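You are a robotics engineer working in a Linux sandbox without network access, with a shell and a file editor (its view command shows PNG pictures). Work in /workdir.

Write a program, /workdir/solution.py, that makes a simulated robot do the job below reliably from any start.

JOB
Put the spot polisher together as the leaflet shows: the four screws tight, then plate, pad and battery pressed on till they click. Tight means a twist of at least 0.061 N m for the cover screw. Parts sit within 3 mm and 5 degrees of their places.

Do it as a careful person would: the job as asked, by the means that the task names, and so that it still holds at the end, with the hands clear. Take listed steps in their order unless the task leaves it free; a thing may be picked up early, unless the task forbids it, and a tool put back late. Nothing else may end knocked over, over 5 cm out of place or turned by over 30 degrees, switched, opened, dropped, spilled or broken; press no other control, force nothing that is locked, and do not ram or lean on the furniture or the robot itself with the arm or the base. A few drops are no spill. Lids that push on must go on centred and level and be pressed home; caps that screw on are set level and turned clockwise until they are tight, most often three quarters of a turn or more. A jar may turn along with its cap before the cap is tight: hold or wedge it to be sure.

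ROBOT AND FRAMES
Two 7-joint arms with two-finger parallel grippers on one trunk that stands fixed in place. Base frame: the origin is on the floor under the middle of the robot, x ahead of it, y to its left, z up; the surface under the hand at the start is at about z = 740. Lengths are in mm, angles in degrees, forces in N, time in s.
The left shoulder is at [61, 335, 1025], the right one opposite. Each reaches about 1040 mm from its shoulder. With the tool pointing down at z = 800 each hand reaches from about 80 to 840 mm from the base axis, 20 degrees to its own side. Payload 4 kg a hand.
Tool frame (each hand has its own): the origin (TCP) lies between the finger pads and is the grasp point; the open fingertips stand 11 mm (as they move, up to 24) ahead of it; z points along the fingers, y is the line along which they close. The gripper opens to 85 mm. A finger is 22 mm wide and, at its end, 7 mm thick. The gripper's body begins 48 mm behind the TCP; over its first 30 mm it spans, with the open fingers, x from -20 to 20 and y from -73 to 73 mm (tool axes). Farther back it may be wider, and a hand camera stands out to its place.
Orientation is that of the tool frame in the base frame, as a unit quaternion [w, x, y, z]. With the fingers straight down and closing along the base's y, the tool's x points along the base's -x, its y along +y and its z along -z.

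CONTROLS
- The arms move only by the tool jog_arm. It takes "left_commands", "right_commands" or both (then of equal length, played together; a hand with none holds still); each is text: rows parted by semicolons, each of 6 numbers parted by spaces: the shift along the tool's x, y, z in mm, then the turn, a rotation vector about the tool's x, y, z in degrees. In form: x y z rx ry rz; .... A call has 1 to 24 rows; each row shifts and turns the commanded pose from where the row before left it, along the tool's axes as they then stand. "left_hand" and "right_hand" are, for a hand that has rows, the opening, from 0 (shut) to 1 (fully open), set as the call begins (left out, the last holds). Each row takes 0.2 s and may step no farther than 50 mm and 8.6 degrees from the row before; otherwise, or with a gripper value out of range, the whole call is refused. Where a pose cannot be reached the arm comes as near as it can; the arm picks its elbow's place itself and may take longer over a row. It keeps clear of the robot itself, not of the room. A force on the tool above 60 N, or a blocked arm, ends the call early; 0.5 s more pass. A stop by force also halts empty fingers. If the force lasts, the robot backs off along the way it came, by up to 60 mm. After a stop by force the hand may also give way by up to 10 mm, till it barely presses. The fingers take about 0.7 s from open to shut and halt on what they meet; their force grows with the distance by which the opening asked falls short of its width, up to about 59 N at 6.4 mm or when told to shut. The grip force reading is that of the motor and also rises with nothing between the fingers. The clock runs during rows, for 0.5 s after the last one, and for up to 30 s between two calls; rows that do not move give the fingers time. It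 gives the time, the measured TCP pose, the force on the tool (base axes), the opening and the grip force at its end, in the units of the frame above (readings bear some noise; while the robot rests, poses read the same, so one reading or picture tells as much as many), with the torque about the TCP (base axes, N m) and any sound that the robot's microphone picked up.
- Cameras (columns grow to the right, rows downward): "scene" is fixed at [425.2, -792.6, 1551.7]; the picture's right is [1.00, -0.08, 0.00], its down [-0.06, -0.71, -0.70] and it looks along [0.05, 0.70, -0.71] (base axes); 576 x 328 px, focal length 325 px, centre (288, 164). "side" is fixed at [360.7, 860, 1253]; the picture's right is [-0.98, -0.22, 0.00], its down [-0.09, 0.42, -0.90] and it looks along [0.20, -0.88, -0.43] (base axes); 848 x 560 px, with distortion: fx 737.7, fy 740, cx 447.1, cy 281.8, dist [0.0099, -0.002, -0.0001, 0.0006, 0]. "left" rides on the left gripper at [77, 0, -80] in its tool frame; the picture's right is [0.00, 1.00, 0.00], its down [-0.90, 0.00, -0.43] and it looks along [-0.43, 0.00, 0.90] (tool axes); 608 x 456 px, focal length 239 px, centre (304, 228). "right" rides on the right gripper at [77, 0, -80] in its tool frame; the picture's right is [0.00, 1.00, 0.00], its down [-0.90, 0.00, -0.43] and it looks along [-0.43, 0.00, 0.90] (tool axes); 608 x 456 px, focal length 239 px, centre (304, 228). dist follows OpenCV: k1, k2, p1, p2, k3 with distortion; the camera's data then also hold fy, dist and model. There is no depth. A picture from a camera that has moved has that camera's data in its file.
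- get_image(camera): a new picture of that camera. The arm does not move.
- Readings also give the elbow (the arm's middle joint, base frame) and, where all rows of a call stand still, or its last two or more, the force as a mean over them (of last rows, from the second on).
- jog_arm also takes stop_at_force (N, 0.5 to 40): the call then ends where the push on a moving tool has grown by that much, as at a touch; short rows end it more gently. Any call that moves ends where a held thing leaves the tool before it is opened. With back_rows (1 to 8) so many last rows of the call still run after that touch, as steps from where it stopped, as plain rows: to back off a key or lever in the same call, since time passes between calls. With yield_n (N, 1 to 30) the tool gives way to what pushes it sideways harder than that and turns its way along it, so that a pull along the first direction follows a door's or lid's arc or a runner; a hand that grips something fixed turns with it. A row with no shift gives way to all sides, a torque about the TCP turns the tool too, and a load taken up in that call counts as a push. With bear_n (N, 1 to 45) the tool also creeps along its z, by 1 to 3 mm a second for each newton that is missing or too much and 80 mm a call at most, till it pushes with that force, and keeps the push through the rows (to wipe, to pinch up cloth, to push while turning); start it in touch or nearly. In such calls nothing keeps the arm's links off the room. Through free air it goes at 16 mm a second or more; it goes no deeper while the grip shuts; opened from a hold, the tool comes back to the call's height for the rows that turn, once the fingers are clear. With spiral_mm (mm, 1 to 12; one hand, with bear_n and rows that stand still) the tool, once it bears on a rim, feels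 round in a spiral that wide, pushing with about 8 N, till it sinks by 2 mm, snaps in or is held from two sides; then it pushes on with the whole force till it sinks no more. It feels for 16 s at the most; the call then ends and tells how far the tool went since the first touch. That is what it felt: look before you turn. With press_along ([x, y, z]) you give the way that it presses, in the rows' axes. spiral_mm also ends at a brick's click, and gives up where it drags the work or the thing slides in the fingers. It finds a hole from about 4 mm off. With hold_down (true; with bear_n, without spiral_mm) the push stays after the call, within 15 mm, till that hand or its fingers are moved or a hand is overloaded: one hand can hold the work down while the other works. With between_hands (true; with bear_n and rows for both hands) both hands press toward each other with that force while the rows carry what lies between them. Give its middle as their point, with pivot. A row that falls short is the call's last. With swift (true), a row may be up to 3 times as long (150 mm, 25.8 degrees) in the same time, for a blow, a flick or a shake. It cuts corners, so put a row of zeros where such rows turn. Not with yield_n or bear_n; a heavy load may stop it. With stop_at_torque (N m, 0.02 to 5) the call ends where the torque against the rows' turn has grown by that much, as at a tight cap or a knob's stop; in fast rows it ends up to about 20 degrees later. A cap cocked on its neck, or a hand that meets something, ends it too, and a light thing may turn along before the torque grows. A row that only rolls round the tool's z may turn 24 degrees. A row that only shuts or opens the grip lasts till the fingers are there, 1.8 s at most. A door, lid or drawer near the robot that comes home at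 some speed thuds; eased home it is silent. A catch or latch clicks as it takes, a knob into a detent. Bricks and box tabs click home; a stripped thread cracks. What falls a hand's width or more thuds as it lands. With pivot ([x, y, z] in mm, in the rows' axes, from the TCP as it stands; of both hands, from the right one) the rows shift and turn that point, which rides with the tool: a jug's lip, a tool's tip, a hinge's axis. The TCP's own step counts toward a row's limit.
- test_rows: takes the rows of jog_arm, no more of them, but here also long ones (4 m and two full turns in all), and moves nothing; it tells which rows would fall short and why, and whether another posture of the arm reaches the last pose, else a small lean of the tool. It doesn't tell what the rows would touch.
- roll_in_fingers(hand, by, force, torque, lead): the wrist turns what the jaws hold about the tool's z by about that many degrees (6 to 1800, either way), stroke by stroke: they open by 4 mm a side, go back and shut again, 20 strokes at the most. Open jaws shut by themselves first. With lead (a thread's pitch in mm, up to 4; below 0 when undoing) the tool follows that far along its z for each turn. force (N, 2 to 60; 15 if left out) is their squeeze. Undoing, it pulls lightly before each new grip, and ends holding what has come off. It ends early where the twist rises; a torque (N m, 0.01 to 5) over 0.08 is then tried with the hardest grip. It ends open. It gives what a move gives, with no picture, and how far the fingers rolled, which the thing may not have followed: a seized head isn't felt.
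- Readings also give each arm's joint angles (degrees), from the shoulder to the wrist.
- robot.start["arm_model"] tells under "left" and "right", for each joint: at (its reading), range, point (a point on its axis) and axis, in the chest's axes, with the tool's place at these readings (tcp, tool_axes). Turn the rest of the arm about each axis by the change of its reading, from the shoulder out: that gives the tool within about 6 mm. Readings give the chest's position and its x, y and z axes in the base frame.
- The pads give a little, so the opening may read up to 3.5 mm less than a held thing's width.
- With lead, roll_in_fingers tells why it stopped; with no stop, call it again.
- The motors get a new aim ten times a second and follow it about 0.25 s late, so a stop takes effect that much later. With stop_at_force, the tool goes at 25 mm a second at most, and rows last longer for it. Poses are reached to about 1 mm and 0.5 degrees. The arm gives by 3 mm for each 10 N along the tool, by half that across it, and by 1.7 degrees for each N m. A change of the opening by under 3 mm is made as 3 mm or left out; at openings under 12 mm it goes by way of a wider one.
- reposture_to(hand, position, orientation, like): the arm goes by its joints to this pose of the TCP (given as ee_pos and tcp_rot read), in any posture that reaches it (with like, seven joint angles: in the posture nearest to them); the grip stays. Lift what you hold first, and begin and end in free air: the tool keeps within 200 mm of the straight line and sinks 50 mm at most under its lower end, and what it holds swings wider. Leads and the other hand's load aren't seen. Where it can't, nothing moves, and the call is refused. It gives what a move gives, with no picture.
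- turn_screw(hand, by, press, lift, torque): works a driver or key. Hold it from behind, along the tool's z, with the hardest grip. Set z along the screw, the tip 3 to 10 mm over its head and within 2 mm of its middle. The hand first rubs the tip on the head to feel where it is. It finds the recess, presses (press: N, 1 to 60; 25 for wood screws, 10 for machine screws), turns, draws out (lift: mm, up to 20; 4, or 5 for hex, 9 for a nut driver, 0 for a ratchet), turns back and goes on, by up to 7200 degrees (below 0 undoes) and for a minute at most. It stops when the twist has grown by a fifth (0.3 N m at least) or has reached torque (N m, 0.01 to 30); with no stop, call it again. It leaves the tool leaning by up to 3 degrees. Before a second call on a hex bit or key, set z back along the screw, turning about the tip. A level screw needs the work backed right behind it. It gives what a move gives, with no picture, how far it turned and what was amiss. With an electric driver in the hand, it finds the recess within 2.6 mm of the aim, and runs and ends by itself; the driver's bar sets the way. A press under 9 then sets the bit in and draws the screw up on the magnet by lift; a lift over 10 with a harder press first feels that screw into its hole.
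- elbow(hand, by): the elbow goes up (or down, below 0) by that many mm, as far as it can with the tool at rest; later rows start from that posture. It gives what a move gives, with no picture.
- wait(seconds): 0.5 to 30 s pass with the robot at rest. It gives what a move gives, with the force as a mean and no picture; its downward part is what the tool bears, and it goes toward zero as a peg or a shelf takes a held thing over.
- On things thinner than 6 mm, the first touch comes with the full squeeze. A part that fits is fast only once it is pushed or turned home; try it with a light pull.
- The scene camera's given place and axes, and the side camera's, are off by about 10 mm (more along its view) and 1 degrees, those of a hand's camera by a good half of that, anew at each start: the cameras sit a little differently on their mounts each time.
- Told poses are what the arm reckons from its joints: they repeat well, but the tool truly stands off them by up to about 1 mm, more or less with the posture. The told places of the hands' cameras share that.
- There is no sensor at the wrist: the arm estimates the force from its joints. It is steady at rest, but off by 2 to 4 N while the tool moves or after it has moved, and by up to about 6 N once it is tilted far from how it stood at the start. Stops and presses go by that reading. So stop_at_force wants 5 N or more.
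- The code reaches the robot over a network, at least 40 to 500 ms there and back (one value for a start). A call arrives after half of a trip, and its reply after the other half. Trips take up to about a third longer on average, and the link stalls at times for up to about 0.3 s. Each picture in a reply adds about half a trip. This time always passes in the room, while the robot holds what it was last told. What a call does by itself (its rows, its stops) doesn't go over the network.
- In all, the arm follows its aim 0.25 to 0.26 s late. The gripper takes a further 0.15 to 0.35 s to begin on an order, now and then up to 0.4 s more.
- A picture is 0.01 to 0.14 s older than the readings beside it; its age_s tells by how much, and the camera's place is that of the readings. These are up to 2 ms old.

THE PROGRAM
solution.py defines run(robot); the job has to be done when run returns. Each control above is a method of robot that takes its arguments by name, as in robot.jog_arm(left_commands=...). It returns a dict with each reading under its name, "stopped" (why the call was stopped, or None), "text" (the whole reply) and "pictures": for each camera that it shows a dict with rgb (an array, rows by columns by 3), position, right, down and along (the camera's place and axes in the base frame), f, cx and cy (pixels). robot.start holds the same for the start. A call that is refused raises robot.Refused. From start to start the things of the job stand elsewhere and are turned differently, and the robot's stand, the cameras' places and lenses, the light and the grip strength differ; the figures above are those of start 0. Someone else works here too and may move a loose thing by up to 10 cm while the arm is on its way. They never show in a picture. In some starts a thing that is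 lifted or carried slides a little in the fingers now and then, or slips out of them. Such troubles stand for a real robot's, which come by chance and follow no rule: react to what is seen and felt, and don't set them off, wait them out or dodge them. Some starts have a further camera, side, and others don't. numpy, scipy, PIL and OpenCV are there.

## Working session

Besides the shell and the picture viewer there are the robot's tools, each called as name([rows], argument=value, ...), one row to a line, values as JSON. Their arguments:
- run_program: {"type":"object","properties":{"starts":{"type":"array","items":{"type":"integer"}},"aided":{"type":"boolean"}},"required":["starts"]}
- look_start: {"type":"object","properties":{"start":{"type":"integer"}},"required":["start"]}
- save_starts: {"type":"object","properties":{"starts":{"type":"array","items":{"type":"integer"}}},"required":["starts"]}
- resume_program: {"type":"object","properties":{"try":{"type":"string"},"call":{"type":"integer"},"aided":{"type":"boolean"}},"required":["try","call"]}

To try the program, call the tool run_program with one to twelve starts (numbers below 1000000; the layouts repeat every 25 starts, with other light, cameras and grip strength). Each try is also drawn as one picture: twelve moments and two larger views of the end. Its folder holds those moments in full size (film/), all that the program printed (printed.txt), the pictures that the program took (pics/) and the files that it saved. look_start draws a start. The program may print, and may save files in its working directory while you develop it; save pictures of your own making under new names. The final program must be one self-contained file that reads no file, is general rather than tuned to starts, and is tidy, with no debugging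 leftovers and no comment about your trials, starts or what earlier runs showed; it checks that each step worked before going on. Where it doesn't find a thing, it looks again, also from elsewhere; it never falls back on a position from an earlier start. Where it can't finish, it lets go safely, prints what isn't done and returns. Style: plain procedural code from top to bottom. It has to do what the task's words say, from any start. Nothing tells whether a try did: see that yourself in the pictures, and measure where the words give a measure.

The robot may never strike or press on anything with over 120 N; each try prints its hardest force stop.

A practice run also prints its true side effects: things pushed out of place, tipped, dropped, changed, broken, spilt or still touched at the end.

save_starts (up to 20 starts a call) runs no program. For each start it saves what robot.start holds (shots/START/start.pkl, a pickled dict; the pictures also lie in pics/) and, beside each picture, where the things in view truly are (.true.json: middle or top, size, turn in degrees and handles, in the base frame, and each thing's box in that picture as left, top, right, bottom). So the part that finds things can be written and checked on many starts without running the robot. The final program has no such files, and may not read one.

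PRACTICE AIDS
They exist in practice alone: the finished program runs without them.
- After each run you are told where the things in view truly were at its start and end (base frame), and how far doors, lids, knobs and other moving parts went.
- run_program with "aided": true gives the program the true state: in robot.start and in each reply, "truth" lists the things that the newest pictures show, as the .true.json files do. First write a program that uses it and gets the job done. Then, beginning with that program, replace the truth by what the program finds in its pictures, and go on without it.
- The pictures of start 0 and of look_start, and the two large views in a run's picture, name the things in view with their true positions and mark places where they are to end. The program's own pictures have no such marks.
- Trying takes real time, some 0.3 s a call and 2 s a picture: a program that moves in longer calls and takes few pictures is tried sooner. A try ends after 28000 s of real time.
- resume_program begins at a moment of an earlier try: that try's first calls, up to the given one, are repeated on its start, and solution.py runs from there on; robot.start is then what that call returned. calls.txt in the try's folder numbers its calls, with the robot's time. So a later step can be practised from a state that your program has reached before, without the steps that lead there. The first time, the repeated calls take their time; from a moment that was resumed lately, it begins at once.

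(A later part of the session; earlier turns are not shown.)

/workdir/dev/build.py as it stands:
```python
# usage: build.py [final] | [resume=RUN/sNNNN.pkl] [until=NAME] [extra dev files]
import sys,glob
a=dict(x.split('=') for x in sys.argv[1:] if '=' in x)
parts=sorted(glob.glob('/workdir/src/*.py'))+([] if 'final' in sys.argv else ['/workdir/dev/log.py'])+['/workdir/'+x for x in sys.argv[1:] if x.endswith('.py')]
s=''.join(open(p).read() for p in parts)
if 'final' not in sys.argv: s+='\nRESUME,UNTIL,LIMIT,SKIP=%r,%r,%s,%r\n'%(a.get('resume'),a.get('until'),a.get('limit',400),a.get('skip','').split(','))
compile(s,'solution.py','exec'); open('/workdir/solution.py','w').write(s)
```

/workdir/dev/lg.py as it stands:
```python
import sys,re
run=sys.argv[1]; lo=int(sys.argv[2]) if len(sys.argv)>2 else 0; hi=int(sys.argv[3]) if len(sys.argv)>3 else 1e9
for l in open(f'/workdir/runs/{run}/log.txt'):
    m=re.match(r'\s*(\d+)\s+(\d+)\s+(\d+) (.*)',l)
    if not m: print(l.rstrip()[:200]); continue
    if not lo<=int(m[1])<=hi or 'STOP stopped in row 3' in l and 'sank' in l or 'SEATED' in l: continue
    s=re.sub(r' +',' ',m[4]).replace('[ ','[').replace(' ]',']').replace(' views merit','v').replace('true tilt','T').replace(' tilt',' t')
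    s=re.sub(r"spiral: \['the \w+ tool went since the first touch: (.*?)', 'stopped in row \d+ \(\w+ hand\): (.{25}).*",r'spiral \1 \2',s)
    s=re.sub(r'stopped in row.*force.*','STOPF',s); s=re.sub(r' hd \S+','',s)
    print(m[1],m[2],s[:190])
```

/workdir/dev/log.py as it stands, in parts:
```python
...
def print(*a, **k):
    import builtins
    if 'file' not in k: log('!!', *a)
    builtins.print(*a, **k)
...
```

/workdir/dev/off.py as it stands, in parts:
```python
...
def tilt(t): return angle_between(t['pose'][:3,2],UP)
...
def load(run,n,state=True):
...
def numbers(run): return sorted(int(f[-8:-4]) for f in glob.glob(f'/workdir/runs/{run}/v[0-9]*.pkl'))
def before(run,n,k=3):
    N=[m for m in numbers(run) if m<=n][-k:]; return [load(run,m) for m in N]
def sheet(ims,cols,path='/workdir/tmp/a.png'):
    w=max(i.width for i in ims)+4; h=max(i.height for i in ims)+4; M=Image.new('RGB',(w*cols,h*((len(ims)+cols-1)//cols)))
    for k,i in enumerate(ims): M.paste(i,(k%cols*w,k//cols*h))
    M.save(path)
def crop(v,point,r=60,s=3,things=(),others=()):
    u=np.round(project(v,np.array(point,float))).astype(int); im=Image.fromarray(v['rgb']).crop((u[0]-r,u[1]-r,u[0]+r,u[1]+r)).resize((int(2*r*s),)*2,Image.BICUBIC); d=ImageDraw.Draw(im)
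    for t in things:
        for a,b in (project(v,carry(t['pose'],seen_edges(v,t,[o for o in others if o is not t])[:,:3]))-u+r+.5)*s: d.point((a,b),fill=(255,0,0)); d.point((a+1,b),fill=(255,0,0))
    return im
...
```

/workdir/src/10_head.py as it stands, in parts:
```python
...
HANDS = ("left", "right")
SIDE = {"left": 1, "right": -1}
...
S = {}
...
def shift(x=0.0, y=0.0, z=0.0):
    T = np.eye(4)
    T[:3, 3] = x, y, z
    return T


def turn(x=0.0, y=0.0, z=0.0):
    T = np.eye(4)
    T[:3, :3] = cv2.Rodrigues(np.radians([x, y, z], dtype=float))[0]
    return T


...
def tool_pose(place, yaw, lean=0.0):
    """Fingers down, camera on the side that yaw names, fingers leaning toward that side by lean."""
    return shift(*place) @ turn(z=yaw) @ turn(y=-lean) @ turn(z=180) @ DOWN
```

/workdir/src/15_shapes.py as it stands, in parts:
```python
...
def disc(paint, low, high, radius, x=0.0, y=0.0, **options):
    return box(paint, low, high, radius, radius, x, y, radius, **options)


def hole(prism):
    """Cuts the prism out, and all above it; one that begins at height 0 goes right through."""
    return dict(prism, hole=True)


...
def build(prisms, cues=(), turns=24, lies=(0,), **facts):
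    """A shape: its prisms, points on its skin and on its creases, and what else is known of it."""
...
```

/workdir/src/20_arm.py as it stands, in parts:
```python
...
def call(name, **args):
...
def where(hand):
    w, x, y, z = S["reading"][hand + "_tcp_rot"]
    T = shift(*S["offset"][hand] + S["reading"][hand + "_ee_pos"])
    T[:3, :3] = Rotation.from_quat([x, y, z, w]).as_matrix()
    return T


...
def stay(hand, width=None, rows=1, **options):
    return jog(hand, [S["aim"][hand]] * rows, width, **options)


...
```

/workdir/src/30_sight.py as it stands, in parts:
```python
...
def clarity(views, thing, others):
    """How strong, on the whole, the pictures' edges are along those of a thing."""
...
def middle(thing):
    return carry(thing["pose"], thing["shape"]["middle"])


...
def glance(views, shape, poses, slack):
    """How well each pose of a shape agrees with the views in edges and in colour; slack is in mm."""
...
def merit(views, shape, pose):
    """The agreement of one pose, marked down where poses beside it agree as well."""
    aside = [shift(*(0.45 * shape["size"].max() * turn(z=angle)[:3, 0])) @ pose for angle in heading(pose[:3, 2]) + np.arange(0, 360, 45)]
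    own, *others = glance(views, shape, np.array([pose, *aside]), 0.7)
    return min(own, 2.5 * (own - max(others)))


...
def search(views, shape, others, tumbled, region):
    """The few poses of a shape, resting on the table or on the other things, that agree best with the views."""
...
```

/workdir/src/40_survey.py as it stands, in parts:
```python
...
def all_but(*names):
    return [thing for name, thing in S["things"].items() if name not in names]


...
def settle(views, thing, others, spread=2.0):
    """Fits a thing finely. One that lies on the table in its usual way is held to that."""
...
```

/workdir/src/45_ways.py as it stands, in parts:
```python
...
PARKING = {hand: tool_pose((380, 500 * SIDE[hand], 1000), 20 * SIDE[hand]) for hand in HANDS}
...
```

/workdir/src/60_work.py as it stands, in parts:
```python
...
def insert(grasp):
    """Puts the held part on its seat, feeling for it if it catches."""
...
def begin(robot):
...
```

```bash
cd /workdir; python3 dev/lg.py 019_start7; tail -12 runs/019_start7/jogs.txt | cut -c1-260; echo; python3 dev/lg.py 019_start5 | grep -v "hold slid\|took" | tail -42 | cut -c1-170
```

```text
0 0 == look_over table
10 24  REACH
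10 24 !! the left arm was stopped: out of reach; trying again
17 37  REACH
17 37 !! the left arm was stopped: out of reach; trying again
24 49  REACH
24 49 !! the left arm was stopped: out of reach; trying again
24 49 !! Stopped: the work on the table does not check out. Not done: look_over table, mount red bearing, mount spindle, mount cover, mount screw 1, mount screw 2, mount screw 3, mount screw 4, mo
8 left 10 [ 27.3 200.1  12.1   0.    3.    0. ] {'left_hand': 1.0} aim0 [690.2 400.1 950.4] -> [720.4 199.8 949.6] F [2.3, 2.1, 1.5] w 85.3 0.2 J [169. -44. 138.  77.  47.  51. -42.] 
10 left 9 [-36.3 189.8 -17.2   0.    0.    0. ] {'left_hand': 1.0} aim0 [720.1 199.8 949.7] -> [690.7  59.6 950.2] F [-0.3, 0.0, 1.4] w 85.3 0.0 J [175. -65.  96.  72.  87.  83. -68.] 
11 left 15 [-201.8 -341.3  -48.8    0.1  -24.8    0.5] {'left_hand': 1.0} aim0 [690.7  59.6 950.2] -> [480.4 400.1 949.1] F [-0.2, 1.0, -0.1] w 85.3 0.1 J [124. -64.  77. 100.  62.  97. -49.] 
13 left 10 [205.9   0.2  32.8   0.   22.    0. ] {'left_hand': 1.0} aim0 [480.3 400.2 949.5] -> [690.3 400.  950.6] F [0.9, 0.6, 0.7] w 85.3 0.0 J [134. -70.  82.  83.  85.  83. -40.] 
15 left 10 [ 27.2 199.8  12.2   0.    3.    0. ] {'left_hand': 1.0} aim0 [690.2 399.8 950.5] -> [719.5 199.8 949.8] F [0.5, 0.8, 2.3] w 85.3 0.1 J [158. -67.  89.  78.  89.  82. -58.] 
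17 left 9 [-35.7 189.8 -17.4  -0.2  -0.4  -0.1] {'left_hand': 1.0} aim0 [719.6 199.8 949.9] -> [689.6  57.3 951.1] F [2.5, -1.2, 2.5] w 85.3 0.2 J [175. -66.  92.  72.  90.  85. -68.] 
18 left 15 [-202.2 -342.7  -48.3    0.   -25.2    0. ] {'left_hand': 1.0} aim0 [689.6  57.3 951.1] -> [480.8 401.5 949.4] F [0.9, 0.2, -0.6] w 85.3 0.1 J [124. -66.  75. 100.  63. 100. -49.] 
20 left 10 [205.5   0.9  32.    0.3  22.3  -0.2] {'left_hand': 1.0} aim0 [480.8 401.4 949.6] -> [690.3 400.2 949.8] F [2.4, 2.1, 1.6] w 85.3 0.1 J [135. -71.  80.  83.  86.  85. -40.] 
22 left 10 [ 27.2 200.1  11.7   0.    3.    0. ] {'left_hand': 1.0} aim0 [690.3 400.1 950. ] -> [720.5 199.7 949.9] F [1.7, 0.3, 1.6] w 85.3 0.1 J [158. -69.  86.  77.  91.  85. -58.] 
24 left 9 [-37.2 189.4 -17.4  -0.2   0.2   0.3] {'left_hand': 1.0} aim0 [720.3 199.5 950. ] -> [689.3  57.1 949.7] F [1.0, 0.8, 2.6] w 85.3 0.0 J [175. -68.  90.  72.  92.  87. -68.] 
25 left 18 [-209.9 -482.4 -120.7    4.4  -24.9  -20. ] {'left_hand': 1.0} aim0 [689.3  57.1 949.7] -> [ 380.7  501.  1000. ] F [2.0, 0.7, 1.0] w 85.3 0.0 J [100. -59.  67. 105.  54. 101. -54.] 
26 right 5 [ 0.3 -0.2  1.1  0.   0.   0. ] {'right_hand': 1.0} aim0 [ 379.6 -500.1 1001.1] -> [ 380.5 -499.9  999.4] F [1.7, 0.3, 0.4] w 85.3 0.1 J [-33.  10.  -6. 104.   1.  65.   7.] 

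190 524  seen screw 2 3v 0.76 [410.6 -65.7 745.] t 84.0 yaw 20.9 | err [-0.4 0.3 2.] T 83 yaw -104.0 1s
190 524  plan left w8 pitch-40 lean44 x-8.5 d3.0 o28/20 c7.1 [607.2 116.8 802.8] 2s
200 552  lower from 16 high 0.3 [0.2 0.6] F [-0.4, -0.4, -0.4] 
209 569  seen screw 2 3v 0.63 [607.5 116.6 807.4] t 0.6 yaw 60.0 | err [0.5 -0.4 0.4] T 0 yaw 82.0 1s
209 569 == mount screw 3
217 587  seen screw 3 3v 0.77 [385.8 -185.1 744.5] t 84.0 yaw -93.5 | err [-1.2 -1.1 1.5] T 83 yaw 155.0 1s
217 587  plan right w8 pitch-30 lean54 x-8.5 d3.0 o28/20 c8.2 [607.3 62.8 800.8] 1s
227 617  lower from 18 high -0.1 [-0.2 0.1] F [1.4, 0.4, 0.8] 
237 639  seen screw 3 3v 0.61 [607.4 62.7 807.5] t 0.8 yaw -60.0 | err [0.4 -0.3 0.5] T 0 yaw -37.0 1s
237 639 == mount screw 4
246 659 stock table 740.8 H [580.2 89.8 740.8] missing [] 0.47 1s
255 675  seen screw 4 3v 0.45 [710. -288.2 754.9] t 175.0 yaw 12.8 | err [-2. -0.2 0.9] T 0 yaw 125.0 2s
255 675  no plan
255 675 !! there is no way to get at the screw 4; trying again
263 720  seen screw 4 3v 0.50 [710.1 -286.6 755.] t 173.3 yaw 34.3 | err [-1.9 1.4 1.] T 0 yaw 125.0 2s
263 720  no plan
263 720 !! there is no way to get at the screw 4; trying again
271 762  seen screw 4 3v 0.47 [710.1 -286.5 754.9] t 172.9 yaw 34.3 | err [-1.9 1.5 0.9] T 0 yaw 125.0 2s
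271 762  no plan
271 762 !! there is no way to get at the screw 4; trying again
279 804  seen screw 4 3v 0.45 [709.8 -286.7 755.] t 172.3 yaw 34.4 | err [-2.2 1.3 1.] T 0 yaw 125.0 2s
279 804  no plan
279 804 !! there is no way to get at the screw 4; trying again
287 846  seen screw 4 3v 0.48 [709.9 -286.6 754.9] t 172.7 yaw 34.5 | err [-2.1 1.4 0.9] T 0 yaw 125.0 2s
287 846  no plan
287 846 !! there is no way to get at the screw 4; trying again
295 888  seen screw 4 3v 0.47 [710. -286.5 755.] t 172.8 yaw 34.4 | err [-2. 1.5 1.] T 0 yaw 125.0 2s
295 888  no plan
295 888 !! there is no way to get at the screw 4; trying again
303 930  seen screw 4 3v 0.50 [709.8 -286.6 755.] t 172.7 yaw 34.4 | err [-2.2 1.4 1.] T 0 yaw 125.0 2s
303 930  no plan
303 930 !! there is no way to get at the screw 4; trying again
311 972  seen screw 4 3 views None 2s
337 1023 stock table 740.8 H [580.2 89.8 740.8] missing ['screw 4'] 4s
345 1042 stock table 740.8 H [580.2 89.8 740.8] missing [] 0.46 2s
352 1054  seen screw 4 3v 0.49 [712.2 -288.3 755.3] t 1.1 yaw -172.7 | err [0.2 -0.3 1.3] T 0 yaw 125.0 2s
352 1054  no plan
352 1054 !! there is no way to get at the screw 4; trying again
359 1098  seen screw 4 3v 0.46 [712.1 -288.4 755.4] t 1.2 yaw 102.5 | err [0.1 -0.4 1.4] T 0 yaw 125.0 2s
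359 1098  no plan
359 1098 !! there is no way to get at the screw 4; trying again
367 1140 !! Stopped: dev timeout. Not done: mount screw 4, mount blue bearing, mount spacer, mount counterweight, mount shroud, mount plate, press plate, mount pad, press
```

```bash
cd /workdir && head -5 runs/019_start7/jogs.txt | cut -c1-200; python3 - <<'EOF'
import pickle,glob,re,numpy as np
np.set_printoptions(precision=0,suppress=True,linewidth=200)
for s in range(25):
    try: d=pickle.load(open(f'shots/{s}/start.pkl','rb'))
    except Exception as e: continue
    print(s,np.array(d['left_joint angles']),np.array(d['right_joint angles']))
print([ (j['range']) for j in d['arm_model']['left']['joints']] if 'joints' in d['arm_model']['left'] else d['arm_model']['left'].keys())
for f in sorted(glob.glob('runs/01[789]_*/jogs.txt')):
    for h in 'left','right':
        J=np.array([[float(x) for x in re.search(r'J \[(.*?)\]',l)[1].split()] for l in open(f) if l.split()[1]==h and 'J [' in l])
        if len(J): print(f[5:-9],h,J.min(0),J.max(0))
EOF
```

```text
1 right 24 [-154.2  -93.2   23.7    0.     0.   170.3] {} aim0 [ 501.7 -209.2 1027.8] -> [ 398.3 -457.3 1004.7] F [0.7, 0.8, 0.7] w 85.3 0.0 J [-32.  11. -12. 103.   2.  67.  28.] 
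2 right 7 [-16.7  43.1   4.1   0.    0.   29.6] {} aim0 [ 398.  -456.9 1004.1] -> [ 379.6 -500.1 1001.1] F [1.1, 1.1, 1.2] w 85.3 0.1 J [-33.  10.  -6. 104.   1.  66.   7.] 
3 left 24 [ -79.9    9.    79.7   -0.1    0.  -165.6] {'left_hand': 1.0} aim0 [ 470.2  273.1 1036.6] -> [479.3 389.4 956.2] F [2.1, -1.0, 3.5] w 85.3 0.1 J [134. -28. 129. 100.  24.  64.   2.] 
4 left 5 [ -1.1 -10.1   6.9  -0.   -0.  -14.4] {} aim0 [479.2 389.8 956.9] -> [479.6 400.2 948.7] F [1.6, 1.0, 0.8] w 85.3 0.1 J [135. -28. 132. 100.  23.  63. -10.] 
6 left 10 [206.7   0.2  32.2   0.   22.    0. ] {'left_hand': 1.0} aim0 [479.6 400.2 948.9] -> [690.2 400.3 950.3] F [0.8, 0.9, 1.1] w 85.3 0.0 J [145. -40. 137.  83.  34.  47. -15.] 
0 [  7.  20. -32.  81.  11.  82. 142.] [-16.  16. -49.  89.  12.  81. 146.]
1 [-10.  11. -36.  88.   7.  83. 154.] [  8.  23. -32.  81.  12.  79. 139.]
2 [ -9.  19. -27.  86.   9.  77. 161.] [ -6.  19. -43.  85.  13.  81. 142.]
3 [-16.  27. -48.  82.  20.  79. 148.] [  2.  34. -39.  71.  20.  82. 141.]
4 [ -4.  14. -34.  82.   8.  87. 150.] [-30.  22. -72.  84.  20.  89. 138.]
5 [-45.  39. -93.  86.  40.  95. 135.] [  4.  18. -32.  76.  10.  89. 144.]
6 [  30.   27.   52.   86.  -21.   78. -156.] [  0.  32. -37.  76.  19.  79. 144.]
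7 [137. -47.  82.  92.  46.  94. 126.] [-17.  30. -52.  82.  24.  80. 144.]
8 [-30.  24. -76.  84.  23.  90. 135.] [ -3.  32. -42.  74.  20.  82. 143.]
9 [122. -47.  68.  93.  44. 104. 130.] [ 33.  16. -11.  88.   3.  77. 136.]
10 [ -2.  22. -44.  82.  16.  82. 138.] [-30.  34. -68.  89.  32.  79. 139.]
11 [  4.  17. -30.  78.   8.  88. 146.] [-16.  30. -54.  79.  24.  82. 143.]
12 [134. -45.  79.  89.  44.  98. 129.] [  2.  17. -32.  80.   9.  86. 146.]
13 [  35.   27.   64.   85.  -24.   83. -151.] [ 15.  22. -24.  77.   9.  84. 141.]
14 [ -1.  15. -32.  87.   8.  80. 149.] [-13.  17. -48.  87.  13.  82. 144.]
15 [  37.   30.   68.   85.  -28.   83. -148.] [  6.  34. -34.  70.  18.  82. 142.]
16 [  42.   23.   68.   87.  -22.   85. -154.] [ 15.  22. -24.  80.   9.  80. 141.]
17 [ -9.  24. -33.  86.  13.  74. 154.] [-30.  21. -72.  86.  20.  87. 138.]
18 [-14.  23. -41.  80.  15.  82. 153.] [  4.  22. -35.  85.  12.  77. 140.]
19 [ 21.  24. -19.  77.   8.  80. 141.] [-49.  33. -86.  87.  33.  91. 143.]
20 [  13.   17.   33.   77.   -9.   89. -161.] [   8.   28.   49.   79.  -21.   83. -140.]
21 [  6.  19. -30.  83.  10.  80. 144.] [126. -26.  81.  92.  26.  92. 135.]
22 [  2.  30. -34.  73.  17.  81. 145.] [-39.  19. -75.  90.  19.  85. 143.]
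23 [119. -43.  72.  95.  41.  98. 134.] [ -2.  32. -39.  77.  20.  78. 143.]
24 [ 13.  21. -24.  80.   8.  81. 143.] [-34.  20. -74.  86.  19.  88. 141.]
dict_keys(['at', 'range', 'point', 'axis', 'slides', 'tcp', 'tool_axes'])
018_start0 left [ -45.   10.  -44.   29.  -39.   24. -156.] [ 54.  73.  45. 126.  32.  82.  81.]
018_start0 right [ -35.    8.  -58.    3.  -29.   27. -132.] [ 70.  74.  27. 123.  66. 103. 141.]
018_start11 left [ -40.   10.  -53.   28.  -67.    5. -147.] [ 90.  81.  84. 129.  47.  91. 169.]
018_start11 right [ -63.   10.  -53.   18.  -60.   23. -129.] [ 67.  77.  52. 127.  46.  89.  86.]
018_start20 left [ -64.   10.  -52.   23.  -70.   24. -134.] [ 78.  76.  94. 128.  57.  98. 153.]
018_start20 right [-18.  10. -23.  39. -54.  24. -59.] [ 90.  66.  64. 125.  11.  97.  92.]
018_start3 left [ -51.   10.  -68.   34.  -83.   23. -140.] [ 93.  84. 106. 128.  78. 100. 157.]
018_start3 right [ -82.   10.  -78.   20.  -44.   23. -132.] [ 75.  82.  48. 128.  84.  96. 106.]
019_start0 left [-54.  10. -55.  33. -39.  23. -92.] [ 72.  74.  36. 126.  53.  96. 145.]
019_start0 right [ -89.    9.  -87.   27.  -22.   18. -168.] [ 63.  79.  22. 125.  76.  91.  90.]
019_start4 left [ -80.   10.  -74.   26.  -48.   22. -116.] [ 82.  82.  56. 129.  60.  92. 138.]
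019_start4 right [ -51.   10.  -59.   18.  -69.   20. -129.] [ 92.  78.  53. 130.  42.  90.  92.]
019_start5 left [ -56.   10.  -75.   34.  -18.   22. -142.] [ 70.  85.  20. 129.  64. 103. 122.]
019_start5 right [-41.   8. -27.  18. -60.  28. -98.] [ 76.  75.  67. 125.  47.  90. 172.]
019_start7 left [100. -71.  67.  72.  23.  47. -68.] [175. -28. 138. 105.  92. 101.   2.]
019_start7 right [-33.  10. -12. 103.   1.  65.   7.] [-32.  11.  -6. 104.   2.  67.  28.]
```

```bash
cd /workdir && cat dev/off.py; ls runs/019_start5/pics | sed -n '100,125p' | tr '\n' ' '; ls runs/019_start5/v02[45]*
```

```text
import sys,glob,pickle,time,os
sys.path.insert(0,'/workdir/dev')
from PIL import Image, ImageDraw
for _p in sorted(glob.glob('/workdir/src/*.py')): exec(compile(open(_p).read(),_p,'exec'))
from an import montage
np.set_printoptions(precision=2,suppress=True,linewidth=170)
NAMES={'small red bearing':'red bearing','spindle gear':'spindle','gear cover':'cover','cover screw':'screw','large blue bearing':'blue bearing','spindle spacer':'spacer','brass counterweight':'counterweight','head shroud':'shroud','backing plate':'plate','spot pad':'pad','slim battery pack':'battery'}
def reset():
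    S.clear(); M=shift(77,0,-80); M[:3,:3]=np.array([[0,1,0],[-0.9026,0,-0.4305],[-0.4305,0,0.9026]]).T
    S.update(offset={h:np.zeros(3) for h in HANDS},clicked=False,missed=[],bias={h:np.zeros(3) for h in HANDS},lens={h:dict(pose=np.eye(4)) for h in HANDS},things={},table=740.,rng=np.random.default_rng(0),shoulder={h:np.array([61,335.*SIDE[h],1025]) for h in HANDS})
def mk(o):
    p=dict(o['pic'])
    if p['rgb'].ndim<3: p['rgb']=cv2.imdecode(p['rgb'],1)
    v=develop(o['hand'],p,o['width']); v['rgb']=p['rgb']; v['truth']=o.get('truth'); v['read']=o['tool']; return v
def lviews(run,name):
    O=pickle.load(open(f'/workdir/runs/{run}/{name}.pkl','rb'))
    if name=='survey':
        for o in O[:2]: S['bias'][o['hand']]=(told_pose(o['pic'])@inv(MOUNT))[:3,3]-o['tool'][:3,3]
    return [mk(o) for o in O]
def truth(start):
    out={}
    for f in glob.glob(f'/workdir/shots/{start%25}/pics/*.true.json'):
        import json
        j=json.load(open(f))
        for t in (j if isinstance(j,list) else j.get('things',j)): out[(t['name'],tuple(t['centre']))]=t
    return list(out.values())
def overlay(v,things,s=3,crop=None,pad=10,others=(),size=450):
    U=[project(v,carry(t['pose'],seen_edges(v,t,[o for o in others if o is not t])[:,:3])) for t in things]
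    u=np.vstack(U)
    if len(u)==0: return Image.new('RGB',(10,10))
    if crop is None: lo=np.floor(u.min(0)-pad).astype(int);hi=np.ceil(u.max(0)+pad).astype(int)
    else: lo,hi=np.array(crop[:2]),np.array(crop[2:])
    s=min(s,size/max(hi-lo))
    im=Image.fromarray(v['rgb']).crop((*lo,*hi));im=im.resize((int(im.width*s),int(im.height*s)),Image.BICUBIC);d=ImageDraw.Draw(im)
    for a,b in (u-lo+.5)*s: d.point((a,b),fill=(255,0,0)); d.point((a+1,b),fill=(0,255,0)); d.point((a,b+1),fill=(0,255,255))
    return im

RUNS=['008_start%d'%k for k in (0,1,4,5,6,7,9,14,17,18,20,22)]
def truths(V):
    out={}
    for v in V:
        for t in v['truth'] or []: out[(t['name'],)+tuple(np.round(np.array(t['centre'])/ (1 if t['name']=='cover screw' else 1e4)))]=t
    return list(out.values())
def true_fixture(T):
    H=np.array([t['centre'] for t in T if t['name']=='tee hex key'][0])+[-25,435,0]; H[2]=740
    return {k:dict(shape=SHAPES[k],pose=shift(*H+d)) for k,d in (('body',[0,0,0]),('key stand',[0,-390,0]),('block',[130,-350,0]))}
def mid(t): return carry(t['pose'],t['shape']['middle'])
def tilt(t): return angle_between(t['pose'][:3,2],UP)
def restore(run):
    reset(); V=lviews(run,'survey'); d=pickle.load(open(f'/workdir/tmp/{run}.pkl','rb'))
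    for h in HANDS: S['lens'][h]['pose']=d['lens'][h]
    for v,p in zip(V,d['views']): v['pose']=p
    S['table']=d['table']; S['things']={k:dict(shape=shape_of(k),pose=p) for k,p in d['things'].items()}
    return V
def best_views(V,x,n=2):
    sc=[len(seen_edges(v,x,[t for t in S['things'].values() if t is not x]))/norm(camera(v)[:3,3]-mid(x))**2 for v in V]
    return [V[i] for i in np.argsort(sc)[::-1][:n]]
def load(run,n,state=True):
    d=pickle.load(open(f'/workdir/runs/{run}/v{n:04d}.pkl','rb'))
    if state:
        reset(); S.update({k:d[k] for k in ('table','held','offset','lens','aim','bias','reading','busy')}); S['things']={k:dict(shape=shape_of(k),pose=p) for k,p in d['things'].items()}
    fs=sorted((f for f in glob.glob(f'/workdir/runs/{run}/pics/*.png') if '/000_' not in f),key=lambda f:int(os.path.basename(f).split('_')[0]))
    f=fs[len(fs)-len(numbers(run))+numbers(run).index(n)]; assert d['hand'] in f[-10:]
    rgb=np.array(Image.open(f).convert('RGB')); P=d['pose']
    v=develop(d['hand'],dict(rgb=rgb,position=P[:3,3],right=P[:3,0],down=P[:3,1],along=P[:3,2],f=d['f'],cx=d['centre'][0]+.5,cy=d['centre'][1]+.5),d['width'])
    v['pose']=P; v['tool']=v['gripper']['pose']=d['tool']; v['rgb']=rgb; v['truth']=d['truth']; v['n']=n; v['held']=d['held']; v['things']=d['things']
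    return v
def numbers(run): return sorted(int(f[-8:-4]) for f in glob.glob(f'/workdir/runs/{run}/v[0-9]*.pkl'))
def before(run,n,k=3):
    N=[m for m in numbers(run) if m<=n][-k:]; return [load(run,m) for m in N]
def sheet(ims,cols,path='/workdir/tmp/a.png'):
    w=max(i.width for i in ims)+4; h=max(i.height for i in ims)+4; M=Image.new('RGB',(w*cols,h*((len(ims)+cols-1)//cols)))
    for k,i in enumerate(ims): M.paste(i,(k%cols*w,k//cols*h))
    M.save(path)
def crop(v,point,r=60,s=3,things=(),others=()):
    u=np.round(project(v,np.array(point,float))).astype(int); im=Image.fromarray(v['rgb']).crop((u[0]-r,u[1]-r,u[0]+r,u[1]+r)).resize((int(2*r*s),)*2,Image.BICUBIC); d=ImageDraw.Draw(im)
    for t in things:
        for a,b in (project(v,carry(t['pose'],seen_edges(v,t,[o for o in others if o is not t])[:,:3]))-u+r+.5)*s: d.point((a,b),fill=(255,0,0)); d.point((a+1,b),fill=(255,0,0))
    return im
PICOFF=2
190_left.png 193_left.json 193_left.png 198_right.json 198_right.png 204_right.json 204_right.png 211_left.json 211_left.png 214_left.json 214_left.png 216_left.json 216_left.png 219_left.json 219_left.png 222_left.json 222_left.png 225_left.json 225_left.png 228_left.json 228_left.png 235_left.json 235_left.png 240_left.json 240_left.png 242_left.json runs/019_start5/v0240.pkl
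runs/019_start5/v0243.pkl
runs/019_start5/v0246.pkl
runs/019_start5/v0249.pkl
runs/019_start5/v0252.pkl
runs/019_start5/v0255.pkl
runs/019_start5/v0257.pkl
```

```bash
cd /workdir && cat > dev/x_repost.py <<'EOF'

def run(robot):
    begin(robot)
    f=open('out.txt','w')
    for hand in HANDS:
        J=S['reading'][hand+'_joint angles']
        if J[1]<0:
            for T in (PARKING[hand], tool_pose((480,400*SIDE[hand],1000),0), tool_pose(where(hand)[:3,3],0)):
                x,y,z,w=Rotation.from_matrix(T[:3,:3]).as_quat()
                try:
                    r=call('reposture_to',hand=hand,position=T[:3,3].tolist(),orientation=[w,x,y,z],like=[0,25,0,85,0,70,0])
                    f.write(r['text']+'\n'); break
                except Trouble as t: f.write(str(t)+'\n')
            S['aim'][hand]=T
            r=stay(hand,rows=2); f.write(str(r[hand+'_ee_pos'])+str(r[hand+'_joint angles'])+'\n')
    f.close()
EOF
python3 dev/build.py final dev/x_repost.py
```

```text
(no output)
```

run_program(starts=[7,9,21], aided=true)

```text
start 7: the program ran to its end; ended at 9 s after 2 calls; force stops 0; side effects: none; picture: runs/020_start7/film.png
truly, at the start (base frame, mm): small red bearing middle [683.0, -44.0, 746.0], turned 158.0 degrees; spindle gear middle [657.0, 70.0, 776.0], turned 60.0 degrees; gear cover middle [698.0, 233.0, 751.0], turned 171.0 degrees; large blue bearing middle [786.0, 91.0, 747.0], turned 95.0 degrees; spindle spacer middle [602.0, 235.0, 744.0], turned -4.0 degrees; brass counterweight middle [499.0, 342.0, 746.0], turned 118.0 degrees; head shroud middle [365.0, 118.0, 761.0], turned 73.0 degrees; cover screw middle [429.0, 10.0, 743.0], turned -169.0 degrees; cover screw middle [768.0, -319.0, 743.0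], turned -10.0 degrees; cover screw middle [454.0, -284.0, 743.0], turned 0.0 degrees; cover screw middle [605.0, -362.0, 743.0], turned -119.0 degrees; backing plate middle [770.0, -34.0, 755.0], turned -153.0 degrees; spot pad middle [534.0, 257.0, 751.0], turned -21.0 degrees; slim battery pack middle [494.0, -196.0, 769.0], turned -25.0 degrees; tee hex key middle [605.0, -295.0, 797.0], turned -90.0 degrees
truly, at the end (base frame, mm): small red bearing middle [683.0, -44.0, 746.0], turned 158.0 degrees; spindle gear middle [657.0, 70.0, 776.0], turned 60.0 degrees; gear cover middle [698.0, 233.0, 751.0], turned 171.0 degrees; large blue bearing middle [786.0, 91.0, 747.0], turned 95.0 degrees; spindle spacer middle [602.0, 235.0, 744.0], turned -4.0 degrees; brass counterweight middle [499.0, 342.0, 746.0], turned 118.0 degrees; head shroud middle [365.0, 118.0, 761.0], turned 73.0 degrees; cover screw middle [429.0, 10.0, 743.0], turned -169.0 degrees; cover screw middle [768.0, -319.0, 743.0], turned -10.0 degrees; cover screw middle [454.0, -284.0, 743.0], turned 0.0 degrees; cover screw middle [605.0, -362.0, 743.0], turned -119.0 degrees; backing plate middle [770.0, -34.0, 755.0], turned -153.0 degrees; spot pad middle [534.0, 257.0, 751.0], turned -21.0 degrees; slim battery pack middle [494.0, -196.0, 769.0], turned -25.0 degrees; tee hex key middle [605.0, -295.0, 797.0], turned -90.0 degrees

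start 9: the program ran to its end; ended at 9 s after 2 calls; force stops 0; side effects: none; picture: runs/020_start9/film.png
truly, at the start (base frame, mm): small red bearing middle [663.0, 353.0, 746.0], turned -107.0 degrees; spindle gear middle [501.0, -171.0, 780.0], turned -27.0 degrees; gear cover middle [690.0, 424.0, 751.0], turned 7.0 degrees; large blue bearing middle [759.0, 275.0, 747.0], turned -16.0 degrees; spindle spacer middle [528.0, 102.0, 744.0], turned -113.0 degrees; brass counterweight middle [760.0, 148.0, 746.0], turned 136.0 degrees; head shroud middle [501.0, 247.0, 761.0], turned 95.0 degrees; cover screw middle [605.0, -335.0, 743.0], turned 18.0 degrees; cover screw middle [809.0, -74.0, 743.0], turned 4.0 degrees; cover screw middle [777.0, -305.0, 743.0], turned 84.0 degrees; backing plate middle [903.0, 369.0, 755.0], turned -16.0 degrees; spot pad middle [481.0, -19.0, 751.0], turned 147.0 degrees; slim battery pack middle [830.0, -194.0, 771.0], turned 162.0 degrees; tee hex key middle [655.0, -245.0, 797.0], turned -90.0 degrees
truly, at the end (base frame, mm): small red bearing middle [663.0, 353.0, 746.0], turned -107.0 degrees; spindle gear middle [501.0, -171.0, 780.0], turned -27.0 degrees; gear cover middle [690.0, 424.0, 751.0], turned 7.0 degrees; large blue bearing middle [759.0, 275.0, 747.0], turned -16.0 degrees; spindle spacer middle [528.0, 102.0, 744.0], turned -113.0 degrees; brass counterweight middle [760.0, 148.0, 746.0], turned 136.0 degrees; head shroud middle [501.0, 247.0, 761.0], turned 95.0 degrees; cover screw middle [605.0, -335.0, 743.0], turned 18.0 degrees; cover screw middle [809.0, -74.0, 743.0], turned 4.0 degrees; cover screw middle [777.0, -305.0, 743.0], turned 84.0 degrees; backing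 plate middle [903.0, 369.0, 755.0], turned -16.0 degrees; spot pad middle [481.0, -19.0, 751.0], turned 147.0 degrees; slim battery pack middle [830.0, -194.0, 771.0], turned 162.0 degrees; tee hex key middle [655.0, -245.0, 797.0], turned -90.0 degrees

start 21: the program ran to its end; ended at 8 s after 2 calls; force stops 0; side effects: none; picture: runs/020_start21/film.png
truly, at the start (base frame, mm): small red bearing middle [507.0, -71.0, 746.0], turned -82.0 degrees; spindle gear middle [808.0, -272.0, 780.0], turned -93.0 degrees; gear cover middle [666.0, 205.0, 751.0], turned 179.0 degrees; large blue bearing middle [775.0, -35.0, 747.0], turned -144.0 degrees; spindle spacer middle [698.0, 12.0, 744.0], turned -85.0 degrees; brass counterweight middle [386.0, 141.0, 746.0], turned -44.0 degrees; head shroud middle [688.0, 89.0, 761.0], turned -76.0 degrees; cover screw middle [658.0, -32.0, 743.0], turned -174.0 degrees; cover screw middle [484.0, -298.0, 743.0], turned 115.0 degrees; cover screw middle [457.0, -160.0, 743.0], turned -142.0 degrees; cover screw middle [553.0, -258.0, 743.0], turned 42.0 degrees; backing plate middle [711.0, 342.0, 755.0], turned -139.0 degrees; spot pad middle [685.0, -105.0, 751.0], turned -175.0 degrees; slim battery pack middle [599.0, -250.0, 769.0], turned 92.0 degrees; tee hex key middle [605.0, -395.0, 797.0], turned -90.0 degrees
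truly, at the end (base frame, mm): small red bearing middle [507.0, -71.0, 746.0], turned -82.0 degrees; spindle gear middle [808.0, -272.0, 780.0], turned -93.0 degrees; gear cover middle [666.0, 205.0, 751.0], turned 179.0 degrees; large blue bearing middle [775.0, -35.0, 747.0], turned -144.0 degrees; spindle spacer middle [698.0, 12.0, 744.0], turned -85.0 degrees; brass counterweight middle [386.0, 141.0, 746.0], turned -44.0 degrees; head shroud middle [688.0, 89.0, 761.0], turned -76.0 degrees; cover screw middle [658.0, -32.0, 743.0], turned -174.0 degrees; cover screw middle [484.0, -298.0, 743.0], turned 115.0 degrees; cover screw middle [457.0, -160.0, 743.0], turned -142.0 degrees; cover screw middle [553.0, -258.0, 743.0], turned 42.0 degrees; backing plate middle [711.0, 342.0, 755.0], turned -139.0 degrees; spot pad middle [685.0, -105.0, 751.0], turned -175.0 degrees; slim battery pack middle [599.0, -250.0, 769.0], turned 92.0 degrees; tee hex key middle [605.0, -395.0, 797.0], turned -90.0 degrees
```

```bash
cd /workdir && for s in 7 9 21; do grep -v "^chest\|torque\|grip\|truth" runs/020_start$s/out.txt | cut -c1-300; echo; done
cat > tmp/t.py <<'EOF'
exec(open('dev/off.py').read())
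V=before('019_start5',255,3)+before('019_start5',352,3)
sheet([crop(v,(712,-288,760),45,3.4) for v in V],3)
EOF
python3 tmp/t.py
```

```text
clock: 7.9
left_ee_pos: [379.8, 500.5, 999.6]
left_tcp_rot: [0.0, 0.985, 0.175, 0.0]
left_force: [0.9, 1.4, 3.5]
left_joint angles: [-17.7, 10.3, 12.5, 104.2, -2.5, 65.8, 10.8]
left_elbow: [131.0, 359.0, 1439.1]
right_ee_pos: [501.7, -209.2, 1027.8]
right_tcp_rot: [0.0, 0.001, 1.0, 0.0]
right_force: [-0.3, 0.1, -0.3]
right_joint angles: [-16.6, 29.9, -52.0, 81.9, 23.5, 79.5, 144.0]
right_elbow: [254.9, -396.1, 1391.9]
[379.9, 500.3, 1000.0][-17.7, 10.2, 12.5, 104.3, -2.4, 65.8, 10.8]

clock: 7.3
left_ee_pos: [380.3, 500.2, 999.8]
left_tcp_rot: [0.0, 0.985, 0.174, 0.001]
left_force: [-0.2, -0.7, -0.5]
left_joint angles: [-17.2, 10.2, 13.1, 104.4, -2.6, 65.6, 11.1]
left_elbow: [130.9, 358.1, 1439.0]
right_ee_pos: [373.0, -54.1, 1049.4]
right_tcp_rot: [0.0, 0.001, 1.0, 0.0]
right_force: [-0.1, 0.4, -1.5]
right_joint angles: [33.2, 15.8, -10.7, 87.6, 3.0, 76.8, 135.7]
right_elbow: [158.0, -271.9, 1429.9]
[380.4, 500.0, 1000.1][-17.2, 10.1, 13.1, 104.4, -2.5, 65.6, 11.1]

clock: 7.4
left_ee_pos: [440.9, 131.3, 1060.8]
left_tcp_rot: [0.001, 0.0, 1.0, -0.001]
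left_force: [-0.2, 0.1, 0.0]
left_joint angles: [6.5, 19.2, -29.6, 83.3, 9.5, 79.9, 143.6]
left_elbow: [195.2, 321.2, 1423.0]
right_ee_pos: [379.8, -500.6, 1000.2]
right_tcp_rot: [0.001, 0.984, -0.175, 0.001]
right_force: [-0.2, 0.9, -0.7]
right_joint angles: [-18.2, 10.1, 11.9, 104.3, -2.1, 65.6, 10.6]
right_elbow: [130.0, -358.8, 1438.9]
[379.8, -500.0, 1000.0][-18.1, 10.1, 11.8, 104.4, -2.1, 65.6, 10.5]
```

View /workdir/tmp/a.png

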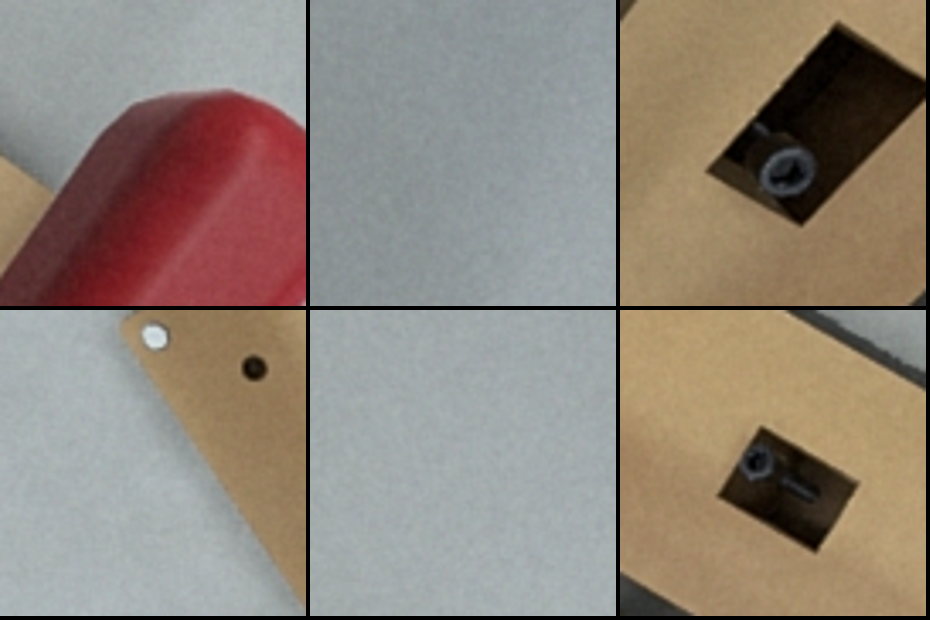

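```bash
cd /workdir && python3 - <<'EOF'
import sys; sys.path.insert(0,'dev'); from ed import *
sub('dev/off.py',"f=fs[len(fs)-len(numbers(run))+numbers(run).index(n)];","k=len(fs)-len(numbers(run)); f=fs[(k if k>2 else 0)+numbers(run).index(n)];")
EOF
cat > tmp/t.py <<'EOF'
exec(open('dev/off.py').read())
ims=[]
for n in 255,352:
  V=before('019_start5',n,3); S['things'].pop('screw 4',None); others=all_but()
  for sock in 0,1:
    sh=build([disc("black", 0, 18, 2.4, step=1.2), disc("black", 18, 23, 4.1, step=1.2)]+[hole(disc("black",20,23,2.2,step=1.2))]*sock, ["black"], lies=[84,84,0])
    for P in shift(712,-288,743),shift(710,-286.6,766.5)@turn(x=173),shift(712,-288,766)@turn(x=180):
        t=settle(V,dict(shape=sh,pose=P),others)
        print(n,sock,middle(t),'%.0f'%tilt(t),'%.2f'%t['merit'],'m %.2f c %.2f'%(merit(V,sh,t['pose']),clarity(V,t,others)), '%.2f'%glance(V,sh,t['pose'][None],0.7)[0])
        if sock and n==255 and P[2,2]>0: ims+=[crop(v,(712,-288,760),35,4.4,[t],others) for v in V]
  if n==255: ims+=[crop(v,(712,-288,760),35,4.4) for v in V]
sheet(ims,3)
EOF
python3 tmp/t.py
```

```text
255 0 [ 711.91 -287.56  755.47] 3 0.39 m 0.33 c 0.46 0.33
255 0 [ 710.41 -288.31  755.36] 176 0.35 m 0.35 c 0.36 0.35
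255 0 [ 711.16 -287.91  754.92] 176 0.42 m 0.42 c 0.42 0.42
255 1 [ 711.81 -287.62  755.24] 4 0.44 m 0.42 c 0.47 0.42
255 1 [ 710.41 -288.31  755.36] 176 0.36 m 0.37 c 0.36 0.37
255 1 [ 711.16 -287.91  754.92] 176 0.42 m 0.42 c 0.42 0.42
352 0 [ 712.39 -288.1   755.29] 2 0.45 m 0.40 c 0.50 0.40
352 0 [ 710.64 -287.06  755.14] 178 0.33 m 0.28 c 0.39 0.28
352 0 [ 711.74 -287.64  755.02] 177 0.40 m 0.40 c 0.40 0.40
352 1 [ 712.22 -288.13  755.24] 2 0.45 m 0.41 c 0.49 0.41
352 1 [ 710.64 -287.06  755.14] 178 0.35 m 0.31 c 0.39 0.31
352 1 [ 711.74 -287.64  755.02] 177 0.37 m 0.35 c 0.40 0.35
```

View /workdir/tmp/a.png

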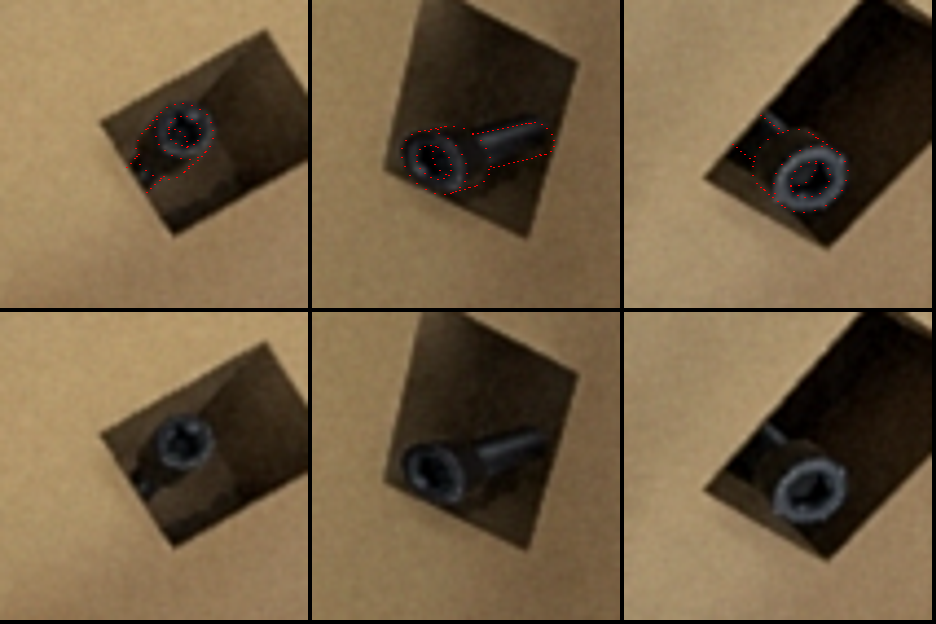

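```bash
cd /workdir && cat > tmp/t.py <<'EOF'
import glob,numpy as np,cv2
from PIL import Image
np.set_printoptions(precision=1,suppress=True,linewidth=170)
for run in sorted(glob.glob('runs/01[89]_*')):
  for h in 'left','right':
    fs=sorted(glob.glob(run+'/pics/*_%s.png'%h))[2:40:3]
    if not fs: continue
    L=[];G=[]
    for f in fs:
        a=np.array(Image.open(f).convert('RGB'),np.float32); b=np.sqrt(cv2.GaussianBlur(a**2,(0,0),0.7))
        g=np.hypot(cv2.Sobel(b,-1,1,0),cv2.Sobel(b,-1,0,1)).max(2); L.append(b.mean(2).ravel()); G.append(g.ravel())
    L=np.concatenate(L);G=np.concatenate(G)
    print(run[5:],h,'med %.0f'%np.median(L),np.array([np.percentile(G[(L>a)&(L<b)],25) if ((L>a)&(L<b)).sum()>500 else np.nan for a,b in ((0,10),(10,20),(20,35),(35,60),(60,100),(100,140),(140,200))]))
EOF
python3 tmp/t.py; cat dev/tsurvey.py
```

```text
018_start0 left med 143 [6.3 5.8 5.4 7.2 8.7 6.  5.3]
018_start0 right med 130 [5.6 4.8 4.2 5.5 6.7 5.7 4.2]
018_start11 left med 176 [ 6.3  5.3  3.4  3.8  6.9 10.   4. ]
018_start11 right med 181 [ 9.5  9.9  8.8  9.4 11.8 11.3  9.2]
018_start20 left med 153 [5.5 5.  5.  5.7 8.6 6.8 4.8]
018_start20 right med 173 [5.9 5.1 3.5 3.8 5.5 7.5 3.9]
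018_start3 left med 167 [5.3 4.3 3.2 3.4 5.6 8.5 3.3]
018_start3 right med 160 [5.9 4.7 4.1 4.5 5.5 6.9 4.3]
019_start0 left med 144 [6.5 5.8 5.4 6.9 9.2 6.7 5.4]
019_start0 right med 137 [5.4 4.8 4.2 5.6 6.  5.5 4.2]
019_start4 left med 163 [5.3 4.4 3.  3.6 6.3 5.5 3.2]
019_start4 right med 189 [6.9 6.8 4.7 4.8 8.1 8.8 6. ]
019_start5 left med 171 [ 8.1  8.1  6.9  7.4  9.5 13.   6.9]
019_start5 right med 140 [ 7.7  8.4  8.   9.5 10.3  8.9  7.5]
019_start7 left med 153 [ 8.2  8.4  7.1 10.8 16.6  8.9  7. ]
import os; os.environ['OMP_NUM_THREADS']=os.environ['OPENBLAS_NUM_THREADS']='1'
exec(open('/workdir/dev/off.py').read())
cv2.setNumThreads(1)
from multiprocessing import Pool
def one(run):
    reset(); V=lviews(run,'survey'); T=truths(V); F=true_fixture(T); t=time.time(); out=[]
    calibrate(V); t1=time.time()
    lf=[x for x in T if 'leaflet' in x['name']]
    o=run[4:]+' '+' '.join('%s %.2f'%((S['things'][k]['pose'][:3,3]-F[k]['pose'][:3,3]).round(0 if k!='body' else 1),S['things'][k]['merit']) for k in F)
    if lf: o+=' leaf %.2f %s %.0f'%(S['things']['leaflet']['merit'],(mid(S['things']['leaflet'])-lf[0]['centre']).round(0),wrap(heading(S['things']['leaflet']['pose'][:3,1])-lf[0]['yaw'],180))
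    take_stock(V,EASIEST_FIRST); o+=' t %.0f %.0f\n    '%(t1-t,time.time()-t1)
    for k in EASIEST_FIRST:
        x=S['things'].get(k)
        if not x: o+=' %s MISSING'%k; continue
        c=min([t for t in T if NAMES.get(t['name'])==k.rstrip(' 1234')],key=lambda t:norm(mid(x)-t['centre']))
        e=norm(mid(x)-c['centre']); de=tilt(x)-c['tilt']
        o+=' %s %.2f'%(k[:3],x['merit'])+(' ERR %s %.0f'%((mid(x)-c['centre']).round(0),de) if e>3.3 or abs(de)>7 else '')
    pickle.dump(dict(lens={h:S['lens'][h]['pose'] for h in HANDS},views=[v['pose'] for v in V],things={k:x['pose'] for k,x in S['things'].items()},table=S['table'],bias=S['bias']),open(f'/workdir/tmp/{run}.pkl','wb'))
    return o
if __name__=='__main__':
    runs=[r if '_' in r else '008_start'+r for r in sys.argv[1:]] or RUNS
    with Pool(2) as p:
        for o in p.imap(one,runs): print(o,flush=True)
```

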